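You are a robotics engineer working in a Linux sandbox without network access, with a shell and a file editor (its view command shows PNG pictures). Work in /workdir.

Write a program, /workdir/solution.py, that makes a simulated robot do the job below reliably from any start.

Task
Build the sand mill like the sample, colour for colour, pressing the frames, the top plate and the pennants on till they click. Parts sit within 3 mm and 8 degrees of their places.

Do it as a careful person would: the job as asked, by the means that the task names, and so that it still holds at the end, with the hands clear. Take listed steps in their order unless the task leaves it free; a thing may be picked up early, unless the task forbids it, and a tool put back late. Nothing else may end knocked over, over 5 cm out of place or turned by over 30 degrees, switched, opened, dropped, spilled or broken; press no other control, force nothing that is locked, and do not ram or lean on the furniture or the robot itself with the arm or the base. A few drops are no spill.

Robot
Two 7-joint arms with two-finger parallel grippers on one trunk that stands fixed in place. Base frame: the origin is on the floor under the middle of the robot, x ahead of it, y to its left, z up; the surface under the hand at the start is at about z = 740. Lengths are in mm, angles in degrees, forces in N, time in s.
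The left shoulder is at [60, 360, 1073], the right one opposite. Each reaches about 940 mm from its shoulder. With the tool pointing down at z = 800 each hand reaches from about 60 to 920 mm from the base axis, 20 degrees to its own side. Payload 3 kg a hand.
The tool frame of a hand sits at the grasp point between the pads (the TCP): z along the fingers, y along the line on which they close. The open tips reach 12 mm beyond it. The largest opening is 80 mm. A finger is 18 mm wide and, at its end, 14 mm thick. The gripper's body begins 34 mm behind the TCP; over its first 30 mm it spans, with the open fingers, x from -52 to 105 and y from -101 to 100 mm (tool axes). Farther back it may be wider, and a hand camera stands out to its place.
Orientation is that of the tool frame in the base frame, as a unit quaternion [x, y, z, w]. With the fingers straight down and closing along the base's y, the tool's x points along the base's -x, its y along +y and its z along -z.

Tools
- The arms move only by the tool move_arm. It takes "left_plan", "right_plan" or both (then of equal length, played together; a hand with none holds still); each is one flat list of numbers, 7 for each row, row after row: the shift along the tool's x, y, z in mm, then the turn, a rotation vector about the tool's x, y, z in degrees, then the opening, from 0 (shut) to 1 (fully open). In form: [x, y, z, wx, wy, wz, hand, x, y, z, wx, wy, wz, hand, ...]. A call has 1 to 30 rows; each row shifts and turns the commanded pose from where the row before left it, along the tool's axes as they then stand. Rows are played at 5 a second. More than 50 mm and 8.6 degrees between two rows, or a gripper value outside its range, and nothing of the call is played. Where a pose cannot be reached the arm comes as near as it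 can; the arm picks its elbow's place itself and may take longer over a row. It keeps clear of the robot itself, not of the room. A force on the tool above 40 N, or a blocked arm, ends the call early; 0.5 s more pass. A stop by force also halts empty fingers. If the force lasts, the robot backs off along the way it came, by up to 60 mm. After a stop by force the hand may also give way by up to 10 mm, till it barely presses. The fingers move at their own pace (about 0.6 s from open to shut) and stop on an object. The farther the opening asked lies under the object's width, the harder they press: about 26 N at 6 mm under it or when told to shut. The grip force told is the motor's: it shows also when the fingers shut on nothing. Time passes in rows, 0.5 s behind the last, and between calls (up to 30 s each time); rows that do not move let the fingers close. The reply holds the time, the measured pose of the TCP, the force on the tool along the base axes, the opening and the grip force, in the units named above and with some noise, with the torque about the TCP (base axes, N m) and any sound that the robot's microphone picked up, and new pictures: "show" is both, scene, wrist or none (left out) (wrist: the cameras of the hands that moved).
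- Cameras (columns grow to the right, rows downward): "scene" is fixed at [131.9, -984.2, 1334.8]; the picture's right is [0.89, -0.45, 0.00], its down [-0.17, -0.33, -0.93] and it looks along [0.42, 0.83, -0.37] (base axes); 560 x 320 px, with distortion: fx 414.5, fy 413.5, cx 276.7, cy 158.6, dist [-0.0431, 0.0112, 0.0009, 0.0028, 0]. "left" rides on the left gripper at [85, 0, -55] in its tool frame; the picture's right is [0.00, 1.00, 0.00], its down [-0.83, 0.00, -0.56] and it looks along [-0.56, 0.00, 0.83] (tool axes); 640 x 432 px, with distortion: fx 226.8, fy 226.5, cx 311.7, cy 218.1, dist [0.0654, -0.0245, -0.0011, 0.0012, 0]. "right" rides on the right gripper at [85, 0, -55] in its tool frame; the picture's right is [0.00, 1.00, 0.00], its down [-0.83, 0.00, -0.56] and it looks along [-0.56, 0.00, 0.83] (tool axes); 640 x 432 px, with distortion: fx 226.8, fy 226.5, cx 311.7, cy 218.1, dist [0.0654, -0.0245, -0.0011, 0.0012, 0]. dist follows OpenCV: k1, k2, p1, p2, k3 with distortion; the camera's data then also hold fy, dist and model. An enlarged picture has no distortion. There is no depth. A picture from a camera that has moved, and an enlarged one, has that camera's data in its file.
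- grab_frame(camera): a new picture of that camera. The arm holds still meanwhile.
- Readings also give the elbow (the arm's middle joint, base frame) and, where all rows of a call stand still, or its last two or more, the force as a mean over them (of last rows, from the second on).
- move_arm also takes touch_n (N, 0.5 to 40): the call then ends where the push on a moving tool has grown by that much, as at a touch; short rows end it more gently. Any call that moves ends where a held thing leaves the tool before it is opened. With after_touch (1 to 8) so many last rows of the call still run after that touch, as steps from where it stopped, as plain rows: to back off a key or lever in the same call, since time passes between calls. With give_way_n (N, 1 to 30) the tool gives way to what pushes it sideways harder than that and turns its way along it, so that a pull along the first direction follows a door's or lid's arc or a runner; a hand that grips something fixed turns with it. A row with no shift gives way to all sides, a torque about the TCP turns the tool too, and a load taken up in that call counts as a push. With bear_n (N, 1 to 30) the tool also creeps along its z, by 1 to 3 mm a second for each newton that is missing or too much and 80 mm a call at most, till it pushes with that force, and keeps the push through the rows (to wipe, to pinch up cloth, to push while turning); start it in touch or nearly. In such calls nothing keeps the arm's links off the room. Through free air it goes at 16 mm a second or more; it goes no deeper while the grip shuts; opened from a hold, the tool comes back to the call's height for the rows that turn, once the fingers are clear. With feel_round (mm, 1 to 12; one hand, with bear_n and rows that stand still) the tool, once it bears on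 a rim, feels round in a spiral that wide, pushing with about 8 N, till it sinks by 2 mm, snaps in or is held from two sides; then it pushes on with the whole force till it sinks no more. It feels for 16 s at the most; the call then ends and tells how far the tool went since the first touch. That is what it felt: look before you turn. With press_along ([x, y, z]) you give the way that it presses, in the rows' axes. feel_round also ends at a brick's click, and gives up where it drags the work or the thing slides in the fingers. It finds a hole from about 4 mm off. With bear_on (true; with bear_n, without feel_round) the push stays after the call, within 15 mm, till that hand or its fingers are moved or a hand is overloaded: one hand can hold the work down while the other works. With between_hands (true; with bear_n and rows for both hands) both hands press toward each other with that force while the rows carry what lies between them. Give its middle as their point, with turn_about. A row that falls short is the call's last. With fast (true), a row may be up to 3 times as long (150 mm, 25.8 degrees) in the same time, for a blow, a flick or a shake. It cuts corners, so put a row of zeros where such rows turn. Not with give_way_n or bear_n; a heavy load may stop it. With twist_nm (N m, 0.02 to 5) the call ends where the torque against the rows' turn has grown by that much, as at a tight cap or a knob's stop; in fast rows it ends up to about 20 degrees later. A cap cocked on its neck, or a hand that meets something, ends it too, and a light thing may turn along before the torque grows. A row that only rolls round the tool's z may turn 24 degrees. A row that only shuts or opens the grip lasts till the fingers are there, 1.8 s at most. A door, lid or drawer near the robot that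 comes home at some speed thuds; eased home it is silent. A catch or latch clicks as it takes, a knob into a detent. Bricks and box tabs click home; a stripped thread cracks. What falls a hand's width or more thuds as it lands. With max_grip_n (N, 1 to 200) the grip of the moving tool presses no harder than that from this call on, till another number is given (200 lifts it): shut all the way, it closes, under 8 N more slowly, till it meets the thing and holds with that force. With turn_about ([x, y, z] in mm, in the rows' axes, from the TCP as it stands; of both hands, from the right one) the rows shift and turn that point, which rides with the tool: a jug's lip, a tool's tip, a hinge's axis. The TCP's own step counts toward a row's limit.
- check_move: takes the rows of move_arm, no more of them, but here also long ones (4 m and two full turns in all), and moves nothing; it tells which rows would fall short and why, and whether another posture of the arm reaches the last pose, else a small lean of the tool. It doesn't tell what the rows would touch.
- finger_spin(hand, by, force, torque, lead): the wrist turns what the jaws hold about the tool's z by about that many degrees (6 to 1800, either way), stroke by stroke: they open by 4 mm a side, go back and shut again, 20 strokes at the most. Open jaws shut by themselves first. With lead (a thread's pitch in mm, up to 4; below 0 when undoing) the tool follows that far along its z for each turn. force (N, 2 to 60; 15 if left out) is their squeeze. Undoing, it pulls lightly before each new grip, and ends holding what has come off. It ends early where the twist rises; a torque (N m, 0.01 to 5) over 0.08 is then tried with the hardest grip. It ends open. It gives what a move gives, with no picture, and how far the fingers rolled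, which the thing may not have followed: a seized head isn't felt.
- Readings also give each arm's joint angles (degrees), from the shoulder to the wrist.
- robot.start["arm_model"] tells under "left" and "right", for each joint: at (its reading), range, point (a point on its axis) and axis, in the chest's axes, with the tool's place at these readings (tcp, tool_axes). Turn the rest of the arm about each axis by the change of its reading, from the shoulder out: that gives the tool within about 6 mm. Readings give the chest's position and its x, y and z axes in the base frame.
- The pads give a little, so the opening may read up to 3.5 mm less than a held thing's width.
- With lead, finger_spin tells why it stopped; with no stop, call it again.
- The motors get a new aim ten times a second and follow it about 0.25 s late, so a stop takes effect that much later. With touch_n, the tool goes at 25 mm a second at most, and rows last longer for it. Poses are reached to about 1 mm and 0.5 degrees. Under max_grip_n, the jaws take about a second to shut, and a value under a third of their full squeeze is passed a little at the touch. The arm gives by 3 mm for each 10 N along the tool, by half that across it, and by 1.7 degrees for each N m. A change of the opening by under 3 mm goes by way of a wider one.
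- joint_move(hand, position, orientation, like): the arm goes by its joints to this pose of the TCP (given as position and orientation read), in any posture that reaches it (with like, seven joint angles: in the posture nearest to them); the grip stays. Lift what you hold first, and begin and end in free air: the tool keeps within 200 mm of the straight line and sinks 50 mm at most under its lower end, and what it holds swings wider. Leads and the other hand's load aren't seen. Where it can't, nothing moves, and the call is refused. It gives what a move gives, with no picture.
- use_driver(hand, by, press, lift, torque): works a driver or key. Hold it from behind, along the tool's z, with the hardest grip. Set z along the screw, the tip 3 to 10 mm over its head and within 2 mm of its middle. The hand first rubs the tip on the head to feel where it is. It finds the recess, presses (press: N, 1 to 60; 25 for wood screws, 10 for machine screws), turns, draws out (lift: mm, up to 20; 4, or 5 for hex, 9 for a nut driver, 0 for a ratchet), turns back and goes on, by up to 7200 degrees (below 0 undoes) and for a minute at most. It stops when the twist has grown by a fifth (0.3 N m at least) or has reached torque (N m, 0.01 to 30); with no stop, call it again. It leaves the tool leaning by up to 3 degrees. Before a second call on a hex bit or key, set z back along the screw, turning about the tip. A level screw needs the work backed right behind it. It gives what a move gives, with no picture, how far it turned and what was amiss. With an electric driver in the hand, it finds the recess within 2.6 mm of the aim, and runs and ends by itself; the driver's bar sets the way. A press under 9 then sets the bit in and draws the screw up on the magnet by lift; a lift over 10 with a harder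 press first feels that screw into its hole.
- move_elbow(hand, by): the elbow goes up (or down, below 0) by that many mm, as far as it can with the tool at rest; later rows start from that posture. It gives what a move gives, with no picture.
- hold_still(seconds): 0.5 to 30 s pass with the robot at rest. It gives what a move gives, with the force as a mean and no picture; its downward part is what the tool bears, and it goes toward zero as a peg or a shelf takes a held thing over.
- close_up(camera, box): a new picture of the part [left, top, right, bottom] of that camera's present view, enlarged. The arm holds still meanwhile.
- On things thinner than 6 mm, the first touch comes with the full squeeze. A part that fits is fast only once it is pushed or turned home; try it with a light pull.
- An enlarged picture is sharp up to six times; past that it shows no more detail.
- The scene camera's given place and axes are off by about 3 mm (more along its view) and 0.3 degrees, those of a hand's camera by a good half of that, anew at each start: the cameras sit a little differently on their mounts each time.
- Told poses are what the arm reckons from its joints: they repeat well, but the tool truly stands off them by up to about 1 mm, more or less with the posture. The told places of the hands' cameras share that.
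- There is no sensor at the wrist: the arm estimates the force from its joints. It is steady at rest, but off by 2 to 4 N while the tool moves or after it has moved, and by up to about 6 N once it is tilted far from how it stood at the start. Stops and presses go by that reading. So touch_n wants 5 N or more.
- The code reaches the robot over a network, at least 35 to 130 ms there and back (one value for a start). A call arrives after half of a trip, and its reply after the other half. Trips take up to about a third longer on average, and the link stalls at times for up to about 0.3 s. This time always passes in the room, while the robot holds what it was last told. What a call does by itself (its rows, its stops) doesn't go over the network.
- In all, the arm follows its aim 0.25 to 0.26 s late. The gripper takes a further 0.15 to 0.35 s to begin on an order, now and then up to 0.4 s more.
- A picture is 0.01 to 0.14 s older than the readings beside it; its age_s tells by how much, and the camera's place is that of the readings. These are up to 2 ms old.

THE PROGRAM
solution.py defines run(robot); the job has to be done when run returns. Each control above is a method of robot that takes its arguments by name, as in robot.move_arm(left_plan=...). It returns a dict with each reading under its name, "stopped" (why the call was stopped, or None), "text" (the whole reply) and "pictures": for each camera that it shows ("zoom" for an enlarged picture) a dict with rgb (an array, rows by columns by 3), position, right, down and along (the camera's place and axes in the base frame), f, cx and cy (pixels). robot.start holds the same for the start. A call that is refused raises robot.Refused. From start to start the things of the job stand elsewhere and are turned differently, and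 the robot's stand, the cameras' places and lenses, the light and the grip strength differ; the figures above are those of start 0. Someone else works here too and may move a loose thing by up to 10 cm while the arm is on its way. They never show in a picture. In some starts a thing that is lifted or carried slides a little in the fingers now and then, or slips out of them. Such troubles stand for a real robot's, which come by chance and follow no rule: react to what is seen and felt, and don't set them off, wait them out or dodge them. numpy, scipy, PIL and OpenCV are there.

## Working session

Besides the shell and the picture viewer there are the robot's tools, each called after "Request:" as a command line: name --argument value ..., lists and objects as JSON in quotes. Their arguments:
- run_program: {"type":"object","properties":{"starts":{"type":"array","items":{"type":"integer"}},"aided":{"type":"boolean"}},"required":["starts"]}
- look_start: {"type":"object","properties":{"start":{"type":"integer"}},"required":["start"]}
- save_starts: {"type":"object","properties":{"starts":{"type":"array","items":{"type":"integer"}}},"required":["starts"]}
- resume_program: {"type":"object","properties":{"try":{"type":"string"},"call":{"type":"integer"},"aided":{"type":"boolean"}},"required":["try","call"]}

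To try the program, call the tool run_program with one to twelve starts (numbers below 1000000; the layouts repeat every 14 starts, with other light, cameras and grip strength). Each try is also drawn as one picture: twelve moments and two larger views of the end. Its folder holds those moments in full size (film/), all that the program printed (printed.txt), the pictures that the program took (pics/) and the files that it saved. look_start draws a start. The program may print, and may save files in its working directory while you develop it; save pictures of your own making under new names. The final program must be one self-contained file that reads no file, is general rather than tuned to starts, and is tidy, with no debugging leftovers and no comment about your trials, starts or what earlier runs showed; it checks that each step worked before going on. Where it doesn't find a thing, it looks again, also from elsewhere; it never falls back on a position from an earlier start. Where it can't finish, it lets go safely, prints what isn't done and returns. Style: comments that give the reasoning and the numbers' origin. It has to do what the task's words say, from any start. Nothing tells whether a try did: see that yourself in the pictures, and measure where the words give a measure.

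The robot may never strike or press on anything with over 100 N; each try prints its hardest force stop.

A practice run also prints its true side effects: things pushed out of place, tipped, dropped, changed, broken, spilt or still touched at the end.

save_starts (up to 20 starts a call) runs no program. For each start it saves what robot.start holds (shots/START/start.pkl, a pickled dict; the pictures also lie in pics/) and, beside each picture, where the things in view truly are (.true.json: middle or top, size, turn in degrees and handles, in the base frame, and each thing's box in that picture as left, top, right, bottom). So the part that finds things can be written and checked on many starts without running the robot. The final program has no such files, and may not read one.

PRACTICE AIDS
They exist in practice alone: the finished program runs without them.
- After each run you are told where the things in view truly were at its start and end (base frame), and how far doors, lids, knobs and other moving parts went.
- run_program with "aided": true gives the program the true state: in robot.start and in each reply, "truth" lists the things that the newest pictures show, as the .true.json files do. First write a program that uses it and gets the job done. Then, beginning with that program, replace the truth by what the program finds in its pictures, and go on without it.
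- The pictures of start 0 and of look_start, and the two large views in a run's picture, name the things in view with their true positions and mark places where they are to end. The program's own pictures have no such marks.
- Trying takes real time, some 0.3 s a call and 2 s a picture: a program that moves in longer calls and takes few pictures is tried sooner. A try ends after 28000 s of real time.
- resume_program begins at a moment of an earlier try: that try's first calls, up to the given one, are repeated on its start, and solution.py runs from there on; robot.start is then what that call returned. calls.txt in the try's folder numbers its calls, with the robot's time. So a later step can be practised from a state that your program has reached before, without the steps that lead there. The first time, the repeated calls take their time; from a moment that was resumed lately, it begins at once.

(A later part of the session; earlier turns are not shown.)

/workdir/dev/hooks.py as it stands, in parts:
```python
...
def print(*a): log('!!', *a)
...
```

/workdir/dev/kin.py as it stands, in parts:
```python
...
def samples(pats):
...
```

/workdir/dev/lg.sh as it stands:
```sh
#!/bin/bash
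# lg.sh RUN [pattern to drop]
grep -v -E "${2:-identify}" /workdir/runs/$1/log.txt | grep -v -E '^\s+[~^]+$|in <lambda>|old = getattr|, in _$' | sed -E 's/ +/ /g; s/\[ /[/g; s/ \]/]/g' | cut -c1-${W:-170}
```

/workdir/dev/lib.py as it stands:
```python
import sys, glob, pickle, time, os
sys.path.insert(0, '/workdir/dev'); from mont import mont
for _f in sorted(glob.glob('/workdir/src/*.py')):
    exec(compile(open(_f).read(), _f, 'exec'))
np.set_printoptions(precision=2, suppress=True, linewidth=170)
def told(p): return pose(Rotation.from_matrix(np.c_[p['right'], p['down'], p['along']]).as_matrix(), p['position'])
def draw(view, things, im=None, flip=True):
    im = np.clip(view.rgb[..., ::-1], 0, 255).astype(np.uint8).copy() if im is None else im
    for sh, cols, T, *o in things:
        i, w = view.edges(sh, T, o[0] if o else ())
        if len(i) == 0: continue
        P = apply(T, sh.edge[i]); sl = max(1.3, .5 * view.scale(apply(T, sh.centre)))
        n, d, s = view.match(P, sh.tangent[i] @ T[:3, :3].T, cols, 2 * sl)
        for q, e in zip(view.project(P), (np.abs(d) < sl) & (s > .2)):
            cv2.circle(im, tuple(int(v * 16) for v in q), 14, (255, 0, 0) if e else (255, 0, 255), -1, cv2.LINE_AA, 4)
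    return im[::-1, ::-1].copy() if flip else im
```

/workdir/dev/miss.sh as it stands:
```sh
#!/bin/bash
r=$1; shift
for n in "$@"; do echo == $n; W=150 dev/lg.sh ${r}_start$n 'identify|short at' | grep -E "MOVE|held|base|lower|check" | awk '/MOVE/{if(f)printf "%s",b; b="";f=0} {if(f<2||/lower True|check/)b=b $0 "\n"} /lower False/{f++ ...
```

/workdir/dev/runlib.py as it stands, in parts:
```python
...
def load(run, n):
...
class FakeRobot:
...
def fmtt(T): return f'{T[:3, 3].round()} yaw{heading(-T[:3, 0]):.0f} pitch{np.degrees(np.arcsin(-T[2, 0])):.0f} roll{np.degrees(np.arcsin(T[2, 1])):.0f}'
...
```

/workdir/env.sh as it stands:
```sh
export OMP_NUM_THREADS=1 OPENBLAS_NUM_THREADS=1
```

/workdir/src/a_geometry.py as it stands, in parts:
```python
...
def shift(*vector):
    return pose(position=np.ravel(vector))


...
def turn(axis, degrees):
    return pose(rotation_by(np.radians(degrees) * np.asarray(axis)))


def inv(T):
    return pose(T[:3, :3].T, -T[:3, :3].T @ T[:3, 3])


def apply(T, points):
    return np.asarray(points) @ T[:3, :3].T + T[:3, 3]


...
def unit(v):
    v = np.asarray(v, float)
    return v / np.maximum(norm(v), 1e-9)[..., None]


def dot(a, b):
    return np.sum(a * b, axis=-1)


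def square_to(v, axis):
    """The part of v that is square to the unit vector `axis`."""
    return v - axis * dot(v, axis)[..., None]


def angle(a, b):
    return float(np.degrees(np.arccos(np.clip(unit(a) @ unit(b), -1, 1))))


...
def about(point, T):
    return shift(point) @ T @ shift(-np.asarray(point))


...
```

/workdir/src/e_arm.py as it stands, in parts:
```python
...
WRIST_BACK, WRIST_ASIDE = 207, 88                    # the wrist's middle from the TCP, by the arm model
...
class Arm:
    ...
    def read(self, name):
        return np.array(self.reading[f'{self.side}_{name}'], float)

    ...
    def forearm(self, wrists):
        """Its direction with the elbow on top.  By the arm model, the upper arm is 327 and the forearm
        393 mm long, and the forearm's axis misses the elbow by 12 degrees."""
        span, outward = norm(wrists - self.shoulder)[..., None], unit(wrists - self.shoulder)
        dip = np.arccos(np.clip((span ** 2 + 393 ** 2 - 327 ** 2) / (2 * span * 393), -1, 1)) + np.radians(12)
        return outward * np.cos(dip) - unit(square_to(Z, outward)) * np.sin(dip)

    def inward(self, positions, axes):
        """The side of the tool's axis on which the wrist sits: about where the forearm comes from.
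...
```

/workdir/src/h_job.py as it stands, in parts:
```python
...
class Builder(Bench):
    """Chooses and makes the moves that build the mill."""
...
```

```bash
cd /workdir && . ./env.sh && grep -n -B16 -A10 "STOP left" runs/039_start105/log.txt | grep -v identify | cut -c1-290; grep -h "blocked" runs/0[23]*/log.txt | grep STOP | cut -c1-300; grep -l "blocked" runs/0[23]*/log.txt
```

```text
42-[111s c76 p37]   measure blue frame [-112.9   62.7    0. ] y107.8 t0.0 moved[-0.5 -0.4  0.1] s0.81 err[-0.6  0.3  0. ]
43-[118s c82 p38]   held d [-0.1  0.1  0. ] [-0.  -0.2 -0. ] gap 69.7 s0.82 err[-1.2  0.2  0.2]
44-[121s c84 p39]   held d [-0. -0.  0.] [ 0.  0. -0.] gap 69.7 s0.82 err[-0.  -0.1  0.2]
45-[127s c89 p40]   measure blue frame [-19.1 -79.5   0. ] y90.4 t0.0 moved[-0.1 -0.1 -0.6] s0.81 err[-0.9 -0.1  0. ]
46-[146s c94 p40] MOVE red frame ASIDE left cost 42.5 w48 s2 [18. 67. 46.] yaw-81 pitch-20 roll14 -> [ 75. -90.  75.] yaw30 pitch55 roll0
47-[154s c98 p41]   measure red frame [14.  95.4  0.1] y99.1 t0.0 moved[ 0.2 -1.3  0.2] s0.82 err[ 0.2 -0.4  0.1]
48-[161s c104 p42]   held d [-0.4 -3.5  5.2] [ 3.9 -0.4  0.1] gap 47.6 s0.84 err[-0.6 -0.2 -0.1]
49-[169s c108 p43]   held d [0.1 0.2 0.1] [-0.2 -0.1 -0.1] gap 47.6 s0.81 err[ 0.5 -0.4  0.1]
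51-[175s c113 p44]   measure red frame None  
52-[175s c114 p44] MOVE purple pail ASIDE left cost 16.1 w32 s0 [-85. 154.  14.] yaw75 pitch30 roll0 -> [-128.   74.   26.] yaw15 pitch30 roll0
53-[184s c116 p45]   measure purple pail [-82.3 159.4 -11.9] y9.6 t0.0 moved[ 0.7 -1.7 -0. ] s0.59 err[ 0.5 -1.2  0.1]
54-[193s c122 p46]   held d [-0.1 -0.  -0.6] [ 0.4  0.1 -0.2] gap 30.5 s0.71 err[-0.  -1.1  0.6]
55-[197s c125 p47]   held d [ 0.4 -0.1  0.5] [-0.1  1.1  0.1] gap 30.4 s0.70 err[-0.5  0.3 -0.4]
56-[203s c130 p48]   measure purple pail [-119.7   75.8    0.3] y8.6 t0.0 moved[ 1.1  0.  -0.2] s0.67 err[ 0.3 -0.2  0.3]
57-[203s c131 p48] MOVE purple pail seat left cost 0.5 w32 s0 [-120.   76.   26.] yaw-0 pitch10 roll0 -> [41. -1. 30.] yaw-0 pitch10 roll0
58:[206s c132 p48]   STOP left stopped in row 5 (left hand): the arm was blocked (forearm on something outside); the commanded pose is now the measured one [] [-123.   73.   62.] yaw5 pitch17 roll1 [ -8.9  41.5  33.1 114.7 -51.   18.6  21.6]
59-[206s c132 p48] !! purple pail: stopped in row 5 (left hand): the arm was blocked (forearm on something outside); the commanded pose is now the measured one
62-[232s c146 p53]   check white pan [0.7 0.  0. ] [-2.5  2.5  1.9] s0.60
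63-[232s c147 p53] MOVE purple pail seat right cost 3.6 w32 s0 [-120.   76.   26.] yaw120 pitch-10 roll-0 -> [41. -1. 30.] yaw165 pitch-10 roll-0
64-[238s c150 p54]   measure purple pail [-120.3   76.2    0. ] y14.7 t0.0 moved[-0.7  0.4 -0.2] s0.62 err[-0.3  0.2  0. ]
65-[244s c156 p55]   held d [-0.  -0.6 -0.3] [1.5 0.1 0.3] gap 30.7 s0.71 err[-0.4 -0.1 -0.4]
66-[247s c158 p56]   held d [0. 0. 0.] [-0. -0. -0.] gap 30.7 s0.70 err[-0.8  0.5 -0.4]
67-[247s c159 p57]   base teal foot [-1.  -0.7  0.3] y-0.2 t0.0 d [-0.1 -0.   0.2] s0.90 err[-0.9  0.3  0.3]
68-[259s c172 p57]   lower True off [ 0.5 -0.4  0.5] F [0.  1.6 2.3] calls 13
[769s c562 p109]   STOP left stopped in row 18 (left hand): the arm was blocked (forearm on something outside); the commanded pose is now the measured one [] [-409.  -11.  328.] yaw40 pitch12 roll13 [ 86.  -55.5 -41.5 152.1 -50.2  84.5  66.1]
[206s c132 p48]   STOP left stopped in row 5 (left hand): the arm was blocked (forearm on something outside); the commanded pose is now the measured one [] [-123.   73.   62.] yaw5 pitch17 roll1 [ -8.9  41.5  33.1 114.7 -51.   18.6  21.6]
runs/027_start7/log.txt
runs/039_start105/log.txt
```

```bash
cd /workdir && . ./env.sh && dev/miss.sh 039 111 113 109 | cut -c1-170; grep -B3 -A3 "CHECK FAILED" runs/039_start113/log.txt | cut -c1-200
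```

```text
== 111
 MOVE white pan seat left cost 3.4 w50 s0 [13. -93. 19.] yaw34 pitch10 roll0 -> [-22. 0. 23.] yaw-0 pitch10 roll0
 held d [-0.1 0.1 -0.1] [-0. -0.2 -0.6] gap 49.0 s0.64 err[-0.4 -0.3 -0.3]
 held d [0.2 -0.2 0.3] [0.5 0.5 -0.1] gap 49.0 s0.67 err[-0.1 0.4 -0.6]
 base teal foot [-0.9 0.9 0.3] y-0.4 t0.0 d [-0.9 0.9 0.3] s0.88 err[-0.4 0.3 0.3]
 lower False off [0.6 1.9 3.4] F [-1.2 0.5 1.3] calls 16
 held d [-0. 0. -0.] [0. 0.1 0.] gap 49.0 s0.66 err[0.4 -0.3 -0.]
 base teal foot [-0.8 0.9 0.3] y-0.2 t0.0 d [0.1 -0. 0.] s0.90 err[-0.3 0.3 0.3]
 lower False off [0.7 0.7 18.6] F [-0.1 0.9 1.9] calls 7
 lower True off [-0.2 0.7 -0.] F [1.3 1.9 1.6] calls 18
 check white pan [-0.8 -0.2 0.5] [0. 0.1 -0.] s0.85
 MOVE purple pail seat right cost 0.7 w32 s0 [116. -111. 26.] yaw165 pitch-0 roll-0 -> [42. 1. 31.] yaw165 pitch-0 roll-0
 held d [-0.1 -0.1 -0.1] [0.3 -0. 0.] gap 29.7 s0.69 err[1.2 -0.4 0.4]
 held d [0. -0.1 0.] [0.2 0. 0.] gap 29.7 s0.69 err[0.7 -0.4 0.2]
 base teal foot [-1.1 0.9 -0.1] y-0.4 t0.0 d [-0.2 0.1 -0.2] s0.88 err[-0.6 0.3 -0.1]
 lower False off [-0.2 -0.7 6.] F [-0.6 -0.1 0.5] calls 8
 held d [0. -0.1 -0.] [0.1 0. 0.] gap 29.7 s0.70 err[0.3 -0.3 -0.2]
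 base teal foot [-1.2 0.8 -0.4] y-0.4 t0.0 d [-0.1 -0.1 -0.4] s0.89 err[-0.7 0.2 -0.4]
 lower False off [0.1 0.5 7.1] F [-0.9 0.5 -0.2] calls 7
 lower True off [0.6 -0.1 1.5] F [0.4 3.6 2.] calls 12
 check purple pail [1.4 0.2 1.] [0. -0.7 -0.] s0.83
== 113
 MOVE red pennant seat right cost 0.3 w4 s0 [140. -120. 31.] yaw119 pitch0 roll0 -> [24. -0. 221.] yaw180 pitch-0 roll-0
 held d [-0.1 0.1 -0.1] [-0.1 -0.1 -1.5] gap 3.1 s0.79 err[0.5 -1.2 -0.7]
 held d [1.4 0. 3.4] [-0.1 2.1 -0.] gap 3.5 s0.67 err[1.6 -0.8 3.]
 base white top plate [-20. -0. 180.7] y-0.1 t0.0 d [0.5 0.2 0.] s0.95 err[0.5 -0.7 0.7]
 lower False off [0.4 0. 10.4] F [-2.6 -0.7 1.7] calls 6
 held d [0. 0. -0.] [-0. 0. 0.] gap 3.5 s0.66 err[1.3 -0.4 2.7]
 base white top plate [-20.4 0. 180.7] y-0.2 t0.0 d [-0.4 0. 0.] s0.95 err[0.1 -0.7 0.7]
 lower False off [0.3 0.4 10.4] F [-1.3 -1.2 1.] calls 5
 lower True off [0.3 -0.2 4.1] F [-0.7 -2.2 -0.3] calls 9
 check red pennant [-0.7 1.1 0.1] [0.1 0. -9.] s0.89
 check purple pail [-1.5 0.6 0.4] [-0.1 -0.1 -0.] s0.80
 check yellow hopper [-1.3 0.2 -1.3] [-0.6 -0.4 -0.] s0.85
 check green sieve [-0.7 -0.6 -0.2] [-0. 0.2 0.] s0.93
== 109
 MOVE white pan seat right cost 3.5 w50 s0 [67. -111. 18.] yaw-116 pitch-0 roll-0 -> [-21. 0. 23.] yaw-180 pitch-0 roll0
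 held d [0.1 0.1 0.2] [-0.3 -0.3 0.3] gap 49.1 s0.67 err[-0.5 0.5 0.1]
 held d [-0.1 -0. -0.] [0.2 -0.2 -0.] gap 49.1 s0.72 err[0. 0. -0.1]
 base teal foot [0.1 -0.1 0.5] y0.0 t0.0 d [0.1 -0.1 0.5] s0.88 err[0.3 0.8 0.5]
 lower False off [0.5 0.6 3.4] F [-0.8 -0.3 -0.8] calls 16
 held d [0. -0. 0.] [-0. 0. 0.] gap 49.1 s0.74 err[0.2 -0. -0.2]
 base teal foot [0.1 -0.8 0.2] y0.0 t0.0 d [0.1 -0.7 -0.3] s0.86 err[0.4 0.1 0.2]
 lower True off [0.4 0.3 0.3] F [-0.7 -0.4 0.5] calls 18
 check white pan [-0.9 0.6 0.4] [-0.2 -0.1 -0.1] s0.88
[581s c493 p98]   base white top plate [-20.2   0.1 180.6] y-0.2 t0.0 d [ 0.3  0.1 -0.1] s0.97 err[ 0.3 -0.6  0.6]
[591s c502 p98]   lower True off [ 0.3 -0.2  4.1] F [-0.7 -2.2 -0.3] calls 9
[594s c505 p99]   check red pennant [-0.7  1.1  0.1] [ 0.1  0.  -9. ] s0.89
[594s c505 p99]   CHECK FAILED red pennant
[594s c505 p99] !! red pennant: it does not sit right
[610s c516 p103]   check purple pail [-1.5  0.6  0.4] [-0.1 -0.1 -0. ] s0.80
[610s c517 p104]   check yellow hopper [-1.3  0.2 -1.3] [-0.6 -0.4 -0. ] s0.85
```

```bash
cd /workdir && . ./env.sh && ls dev && grep -l "arm_model" dev/*.py && cat > /tmp/t3.py <<'EOF'
exec(open('/workdir/dev/runlib.py').read())
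st = FakeRobot().start
print(st['arm_model']['left'])
Q = pickle.load(open('/workdir/runs/039_start105/joints.pkl', 'rb'))
def fk(side, q):
    m = st['arm_model'][side]; T = shift(st['chest position']); out = []
    for k in range(7):
        out.append((apply(T, m['point'][k]), T[:3,:3] @ m['axis'][k]))
        T = T @ about(m['point'][k], turn(unit(m['axis'][k]), q[k] - m['at'][k]))
    return out, apply(T, m['tcp'])
for i, (side, work, tool, q, elbow) in enumerate(Q):
    if side == 'left' and 105 < i < 128:
        W = inv(work); J, tcp = fk(side, q)
        print(i, fmtt(tool), q, 'elbow', apply(W, elbow).round(), 'j5', apply(W, J[4][0]).round(), 'j6', apply(W, J[5][0]).round(), (W[:3,:3] @ J[5][1]).round(2), 'sh', apply(W, J[1][0]).round())
EOF
python3 /tmp/t3.py
```

```text
base.py
bias.py
e1.py
e2.py
e3.py
e4.py
e5.py
early.py
ed.py
ehead.py
evset.py
final.py
fing.py
fing2.py
flagev.py
flags.pkl
flagset.py
flagshow.py
footfit.py
heldev.py
heldstat.py
hooks.py
joints.py
kin.py
layouts.py
lg.sh
lib.py
mc.py
measure.py
miss.sh
mkset.py
mont.py
ortho.py
plan2.sh
rbuild.sh
refit.py
refit2.py
refit3.py
runlib.py
set.pkl
show.py
showset.py
sim.py
sum.sh
t.py
tfind.py
tplan.py
tzoom.py
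whiteev.py
whiteset.py
x1.py
xbuild.sh
xhead.py
dev/kin.py
{'at': [4.99, -14.16, 5.06, 134.33, 1.43, 59.79, 9.22], 'range': [[-164.0, 164.0], [-99.0, 99.0], [-164.0, 164.0], [6.0, 174.0], [-164.0, 164.0], [-33.0, 179.0], [-209.0, 119.0]], 'point': [[60.0, 360.0, 0.0], [60.0, 360.0, 0.0], [-17.0, 366.7, 306.4], [61.7, 352.5, 326.5], [430.0, 291.0, 204.6], [430.0, 291.0, 204.6], [516.8, 276.9, 97.6]], 'axis': [[0.0, 0.0, -1.0], [0.0869, 0.9962, 0.0], [0.2437, -0.0213, -0.9696], [0.1718, 0.9849, 0.0216], [-0.8531, 0.1378, 0.5032], [0.1595, 0.9872, 0.0], [0.0, 0.0, 1.0]], 'slides': [False, False, False, False, False, False, False], 'tcp': [516.8, 276.9, -2.4], 'tool_axes': [[-1.0, -0.0008, 0.0], [-0.0008, 1.0, 0.0], [0.0, 0.0, -1.0]]}
```

```bash
cd /workdir && . ./env.sh && sed -i 's/if side == .left. and 105 < i < 128:/if side == "left" and K - 22 < i < K + 3:/; s/^for i, (side, work/K = [i for i, e in enumerate(Q) if abs(e[3][4] + 51) < 0.06 and abs(e[3][0] + 8.9) < 0.06][0]\nfor i, (side, work/' /tmp/t3.py && python3 /tmp/t3.py | tail -25 | cut -c1-260; sed -n 128,134p runs/039_start105/calls.txt | cut -c1-400; cat dev/kin.py | head -40
```

```text
{'at': [4.99, -14.16, 5.06, 134.33, 1.43, 59.79, 9.22], 'range': [[-164.0, 164.0], [-99.0, 99.0], [-164.0, 164.0], [6.0, 174.0], [-164.0, 164.0], [-33.0, 179.0], [-209.0, 119.0]], 'point': [[60.0, 360.0, 0.0], [60.0, 360.0, 0.0], [-17.0, 366.7, 306.4], [61.7, 
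57 [18. 65. 49.] yaw-81 pitch-20 roll14 [ 29.2  55.1   5.1  78.7 -40.6  35.8 -65.5] elbow [-437.  -41.  435.] j5 [-107.   18.  230.] j6 [-107.   18.  230.] [0.27 0.87 0.41] sh [-734. -116.  321.]
58 [ 7. 65. 91.] yaw-81 pitch-20 roll14 [ 27.9  48.5   6.5  84.  -39.6  37.4 -67. ] elbow [-453.  -40.  469.] j5 [-117.   17.  272.] j6 [-117.   17.  272.] [0.24 0.88 0.4 ] sh [-734. -116.  321.]
59 [ 38.  -5. 143.] yaw-32 pitch12 roll34 [ 45.9  43.5 -11.   90.4 -41.2  21.    2.3] elbow [-458. -106.  494.] j5 [-127.  -39.  293.] j6 [-127.  -39.  293.] [0.37 0.73 0.57] sh [-734. -116.  321.]
60 [ 75. -91. 138.] yaw30 pitch55 roll0 [ 78.3  61.3 -48.6  89.1 -30.3  -2.3  82. ] elbow [-448. -231.  425.] j5 [-122. -103.  246.] j6 [-122. -103.  246.] [0.42 0.4  0.81] sh [-734. -116.  321.]
61 [ 76. -90. 139.] yaw30 pitch55 roll-0 [ 60.3  51.4 -25.   82.  -78.3  11.3 111.4] elbow [-442. -161.  460.] j5 [-97. -95. 283.] j6 [-97. -95. 283.] [ 0.64 -0.05  0.77] sh [-734. -116.  321.]
62 [ 72. -93.  84.] yaw30 pitch54 roll2 [ 61.   57.1 -24.3  79.4 -76.3  15.6 112.3] elbow [-431. -169.  429.] j5 [ -94. -112.  235.] j6 [ -94. -112.  235.] [ 0.67 -0.05  0.74] sh [-734. -116.  321.]
63 [ 71. -93.  79.] yaw30 pitch54 roll2 [ 61.1  57.8 -24.5  79.  -76.6  15.4 113. ] elbow [-430. -169.  426.] j5 [ -94. -112.  230.] j6 [ -94. -112.  230.] [ 0.68 -0.06  0.73] sh [-734. -116.  321.]
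64 [ 71. -93.  79.] yaw31 pitch55 roll2 [ 61.3  57.8 -24.9  79.  -77.2  15.1 114.2] elbow [-429. -170.  426.] j5 [ -94. -111.  231.] j6 [ -94. -111.  231.] [ 0.68 -0.07  0.73] sh [-734. -116.  321.]
65 [ 72. -94. 114.] yaw31 pitch55 roll2 [ 60.8  53.3 -23.7  81.7 -75.2  15.9 109.6] elbow [-438. -167.  449.] j5 [ -98. -111.  261.] j6 [ -98. -111.  261.] [ 0.65 -0.    0.76] sh [-734. -116.  321.]
66 [-85. 153.  94.] yaw75 pitch30 roll-0 [ 34.   39.2 -10.8 101.6 -39.7  28.4  90.5] elbow [-479.  -52.  515.] j5 [-196.   77.  274.] j6 [-196.   77.  274.] [0.23 0.84 0.5 ] sh [-734. -116.  321.]
67 [-84. 152.  94.] yaw75 pitch30 roll0 [ 34.3  39.3 -10.9 101.3 -39.8  29.1  90.5] elbow [-478.  -52.  514.] j5 [-195.   75.  275.] j6 [-195.   75.  275.] [0.23 0.83 0.5 ] sh [-734. -116.  321.]
68 [-84. 153.  23.] yaw75 pitch30 roll-0 [ 35.3  48.2 -13.1  98.  -41.5  23.2  94.9] elbow [-452.  -50.  472.] j5 [-194.   83.  206.] j6 [-194.   83.  206.] [0.31 0.81 0.5 ] sh [-734. -116.  321.]
69 [-84. 152.  14.] yaw75 pitch30 roll0 [ 34.6  49.3 -12.2  97.1 -43.3  23.8  96.3] elbow [-449.  -48.  466.] j5 [-193.   83.  199.] j6 [-193.   83.  199.] [0.33 0.8  0.5 ] sh [-734. -116.  321.]
70 [-84. 152.  14.] yaw75 pitch30 roll0 [ 34.6  49.2 -12.2  97.2 -43.3  23.7  96.3] elbow [-449.  -48.  466.] j5 [-193.   83.  199.] j6 [-193.   83.  199.] [0.33 0.8  0.5 ] sh [-734. -116.  321.]
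71 [-85. 152.  94.] yaw75 pitch30 roll-0 [ 33.7  39.1 -10.3 101.6 -40.4  28.7  91.2] elbow [-480.  -51.  515.] j5 [-196.   76.  274.] j6 [-196.   76.  274.] [0.24 0.83 0.5 ] sh [-734. -116.  321.]
72 [-128.   74.   66.] yaw60 pitch29 roll2 [ 40.1  34.1 -13.1 115.7 -51.2  19.1  93.6] elbow [-493.  -78.  538.] j5 [-244.   30.  253.] j6 [-244.   30.  253.] [0.49 0.73 0.48] sh [-734. -116.  321.]
73 [-128.   74.   66.] yaw15 pitch30 roll0 [ 21.5  36.   -3.2 118.1 -62.   -7.8  53.2] elbow [-504.  -11.  528.] j5 [-290.  103.  219.] j6 [-290.  103.  219.] [0.52 0.76 0.4 ] sh [-734. -116.  321.]
74 [-129.   74.   33.] yaw15 pitch31 roll0 [ 35.2  42.4 -18.1 116.5 -57.7 -17.   55.7] elbow [-471.  -46.  501.] j5 [-292.  104.  186.] j6 [-292.  104.  186.] [0.54 0.72 0.43] sh [-734. -116.  321.]
75 [-129.   74.   27.] yaw15 pitch31 roll0 [ 35.9  43.6 -18.8 115.9 -56.8 -17.6  55.5] elbow [-467.  -47.  496.] j5 [-291.  104.  179.] j6 [-291.  104.  179.] [0.54 0.73 0.43] sh [-734. -116.  321.]
76 [-129.   74.   27.] yaw15 pitch31 roll0 [ 35.9  43.6 -18.8 115.9 -56.8 -17.6  55.5] elbow [-467.  -47.  496.] j5 [-291.  104.  179.] j6 [-291.  104.  179.] [0.54 0.73 0.43] sh [-734. -116.  321.]
77 [-128.   74.   61.] yaw15 pitch31 roll0 [ 28.3  37.3 -10.7 118.  -61.  -11.8  55. ] elbow [-493.  -29.  523.] j5 [-292.  104.  213.] j6 [-292.  104.  213.] [0.53 0.73 0.42] sh [-734. -116.  321.]
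78 [-123.   73.   62.] yaw5 pitch17 roll1 [ -8.9  41.5  33.1 114.7 -51.   18.6  21.6] elbow [-543.   68.  512.] j5 [-265.   92.  235.] j6 [-265.   92.  235.] [0.27 0.96 0.12] sh [-734. -116.  321.]
79 [-123.   73.   62.] yaw5 pitch17 roll1 [ -8.9  41.5  33.1 114.7 -51.   18.6  21.6] elbow [-543.   68.  512.] j5 [-265.   92.  235.] j6 [-265.   92.  235.] [0.27 0.96 0.12] sh [-734. -116.  321.]
80 [-123.   74.   91.] yaw5 pitch17 roll1 [-11.7  38.2  36.6 116.3 -47.6  20.7  19.1] elbow [-556.   63.  528.] j5 [-267.   88.  264.] j6 [-267.   88.  264.] [0.23 0.97 0.11] sh [-734. -116.  321.]
128 201.8 s move_arm
129 203.1 s move_arm
130 203.1 s close_up
131 204.4 s check_move
132 206.4 s move_arm
133 208.0 s hold_still
134 209.3 s move_arm
exec(open('/workdir/dev/runlib.py').read())
S0=pickle.load(open('/workdir/shots/0/start.pkl','rb'))
def fk(side,q):
    m=S0['arm_model'][side]; T=pose(); pts=[]; axes=[]
    for k in range(7):
        pts.append(apply(T,m['point'][k])); axes.append(T[:3,:3]@m['axis'][k])
        T=T@about(np.array(m['point'][k]),turn(np.array(m['axis'][k]),q[k]-m['at'][k]))
    return np.array(pts)+S0['chest position'],np.array(axes),apply(T,m['tcp'])+S0['chest position']
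def samples(pats):
    out=[]
    for f in sorted(sum([glob.glob(f'/workdir/runs/{a}*/joints.pkl') for a in pats], [])):
        last={}
        for side,work,tool,j,e in pickle.load(open(f,'rb')):
            if side in last and norm((tool-last[side])[:3,3])<25 and norm(turn_between(tool,last[side]))<5: continue
            last[side]=tool
            p,a,t=fk(side,j); W=inv(work)
            out.append(dict(run=f.split('/')[-2],side=side,work=work,tool=tool,q=j,p=apply(W,p),a=a@W[:3,:3].T))
    return out
```

```bash
cd /workdir && . ./env.sh && cat > /tmp/t4.py <<'EOF'
exec(open('/workdir/dev/kin.py').read())
S = samples(['03'])
print(len(S))
b = Builder(FakeRobot())
rows = []
for s in S:
    arm = b.arms[s['side'] == 'right']; arm.work = s['work']
    if abs(s['work'][0, 3]) < 100: continue
    T = s['tool']; ax = T[:3, 2]; fl = T[:3, 3] - WRIST_BACK * ax
    inw = arm.inward(T[:3, 3], ax); act = unit(square_to(s['p'][5] - fl, ax))
    err = np.degrees(np.arctan2(np.cross(inw, act) @ ax, inw @ act))
    back = unit(square_to((arm.shoulder - fl) * (1, 1, 0), ax))
    fa = arm.forearm(fl + WRIST_ASIDE * inw)
    bend = np.degrees(np.arcsin(-dot(fa, back)))
    hub = s['p'][5] + 85 * s['a'][5] * np.sign(s['a'][5] @ (arm.mirror * np.cross(act, ax)))
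    rows.append((bend, err, angle(fa, ax), hub[1], s['p'][5][1], s['p'][3][1], s))
A = np.array([r[:6] for r in rows])
for lo, hi in ((-30, -10), (-10, 0), (0, 10), (10, 20), (20, 30), (30, 45), (45, 60), (60, 90)):
    e = np.abs(A[(A[:, 0] >= lo) & (A[:, 0] < hi), 1]); print(lo, hi, len(e), np.percentile(e, [50, 90, 99, 100]) if len(e) else '')
seen = set()
for k in np.argsort(-A[:, 3]):
    s = rows[k][6]
    if (s['run'], s['side']) in seen: continue
    seen.add((s['run'], s['side'])); print(s['run'], s['side'], A[k], fmtt(s['tool']), s['p'][5].round())
    if len(seen) > 12: break
Q = pickle.load(open('/workdir/runs/027_start7/joints.pkl', 'rb'))
p, a, t = fk('left', [86., -55.5, -41.5, 152.1, -50.2, 84.5, 66.1]); print(apply(inv(Q[-1][1]), p).round())
EOF
python3 /tmp/t4.py; ls runs/039_start105/film | head -20
```

```text
10879
-30 -10 60 [47.97 75.41 91.77 96.25]
-10 0 95 [ 31.42  44.23 104.81 106.75]
0 10 165 [20.87 32.38 41.95 60.73]
10 20 365 [12.36 23.18 36.66 46.  ]
20 30 1126 [ 7.23 14.4  20.97 33.52]
30 45 2593 [ 5.41 12.33 19.   32.85]
45 60 3906 [ 3.97  9.53 13.22 19.2 ]
60 90 2569 [ 3.61  9.41 21.26 34.02]
038_start63 right [  14.34   14.72   17.43   48.48   -1.23 -315.88] [-94. 156.  27.] yaw105 pitch30 roll-0 [-131.   -1.  184.]
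039_start105 left [-14.73  62.84  14.78  42.77 104.35 -45.62] [-129.   74.   33.] yaw15 pitch31 roll0 [-292.  104.  186.]
034_start77 left [-12.64  60.41  12.67  42.05 104.4  -31.2 ] [-127.   75.   34.] yaw15 pitch30 roll1 [-287.  104.  189.]
030_start32 right [  58.27   -3.68   58.27   41.77   22.49 -335.5 ] [  7. 108.  83.] yaw98 pitch0 roll-0 [-13.  22. 290.]
032_start46 right [  58.56   -6.51   58.56   37.18   20.71 -338.68] [  7. 107.  82.] yaw98 pitch-0 roll-0 [-10.  21. 289.]
033_start60 right [  58.6    -8.22   58.6    36.     21.87 -340.17] [  5. 108.  82.] yaw98 pitch-0 roll0 [ -8.  22. 290.]
039_start108 left [  61.02   -5.12   61.1    34.11   29.92 -343.72] [-264.  111.   84.] yaw105 pitch-3 roll-4 [-275.   30.  295.]
032_start52 left [  60.63   -6.47   60.71   33.31   27.14 -346.56] [-265.  109.   86.] yaw106 pitch-3 roll-3 [-273.   27.  295.]
031_start46 right [  57.87   -9.13   57.87   32.78   20.77 -341.94] [  5. 109.  80.] yaw98 pitch0 roll-0 [ -8.  21. 287.]
039_start116 right [  56.14   -9.73   56.14   32.59   19.94 -338.68] [  7. 108.  52.] yaw97 pitch0 roll0 [ -4.  20. 259.]
033_start66 left [  57.62   -6.36   57.71   28.78   21.97 -344.82] [-264.  104.   35.] yaw107 pitch-3 roll-3 [-271.   22.  244.]
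034_start77 right [  50.5     5.24   50.5    27.96    8.51 -335.53] [-130.   94.   84.] yaw108 pitch-0 roll0 [-149.    9.  291.]
032_start49 left [-10.69  59.41  11.25  27.93 100.65  -3.2 ] [-130.   75.   29.] yaw16 pitch28 roll-2 [-296.  101.  178.]
[[-732. -121.  321.]
 [-732. -121.  321.]
 [-930.   49.  500.]
 [-868.   67.  551.]
 [-489.  -37.  537.]
 [-489.  -37.  537.]
 [-409.  -41.  424.]]
00_0s.png
01_25s.png
02_61s.png
03_83s.png
04_121s.png
05_191s.png
06_238s.png
07_339s.png
08_420s.png
09_518s.png
10_711s.png
11_763s.png
```

```bash
cd /workdir && . ./env.sh && cat > /tmp/t5.py <<'EOF'
exec(open('/workdir/dev/kin.py').read())
for f in sorted(glob.glob('/workdir/runs/03*/joints.pkl')):
    Q = pickle.load(open(f, 'rb'))
    if not Q: continue
    W = inv(Q[-1][1])
    ys = [(apply(W, e)[1], side, fmtt(inv(Q[-1][1]) @ work @ tool), q[5]) for side, work, tool, q, e in Q]
    m = max(ys)
    if m[0] > -60: print(f.split('/')[-2], m)
EOF
python3 /tmp/t5.py; grep -n "def ramp" -A3 src/*.py
```

```text
030_start32 (np.float64(-15.933312469921304), 'left', '[-21.   3. 123.] yaw-62 pitch-0 roll0', np.float64(55.4))
031_start46 (np.float64(6.1369102650996865), 'left', '[-194.   82.   37.] yaw-31 pitch-10 roll0', np.float64(41.4))
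032_start46 (np.float64(28.789336518828463), 'left', '[42.  1. 68.] yaw-15 pitch30 roll0', np.float64(16.1))
032_start49 (np.float64(5.724567296819032), 'left', '[-131.   75.   60.] yaw16 pitch29 roll-2', np.float64(-6.4))
033_start60 (np.float64(-1.844424676208348), 'left', '[-21.   2. 123.] yaw-62 pitch0 roll-0', np.float64(56.4))
033_start63 (np.float64(-41.94368191413213), 'left', '[ 68.  84. 111.] yaw128 pitch-13 roll-14', np.float64(39.4))
034_start63 (np.float64(47.264140566400044), 'left', '[37.  4. 69.] yaw-15 pitch30 roll0', np.float64(17.7))
034_start77 (np.float64(-1.1877167239354662), 'left', '[-39.   1. 168.] yaw-34 pitch20 roll11', np.float64(20.5))
039_start105 (np.float64(68.01448776608208), 'left', '[-123.   73.   62.] yaw5 pitch17 roll1', np.float64(18.6))
039_start116 (np.float64(-8.26263112999311), 'left', '[-229.    3.   23.] yaw-90 pitch-0 roll0', np.float64(22.3))
src/c_vision.py:17:def ramp(x, low, high):
src/c_vision.py-18-    return np.clip((x - low) / (high - low), 0, 1)
src/c_vision.py-19-
src/c_vision.py-20-
```

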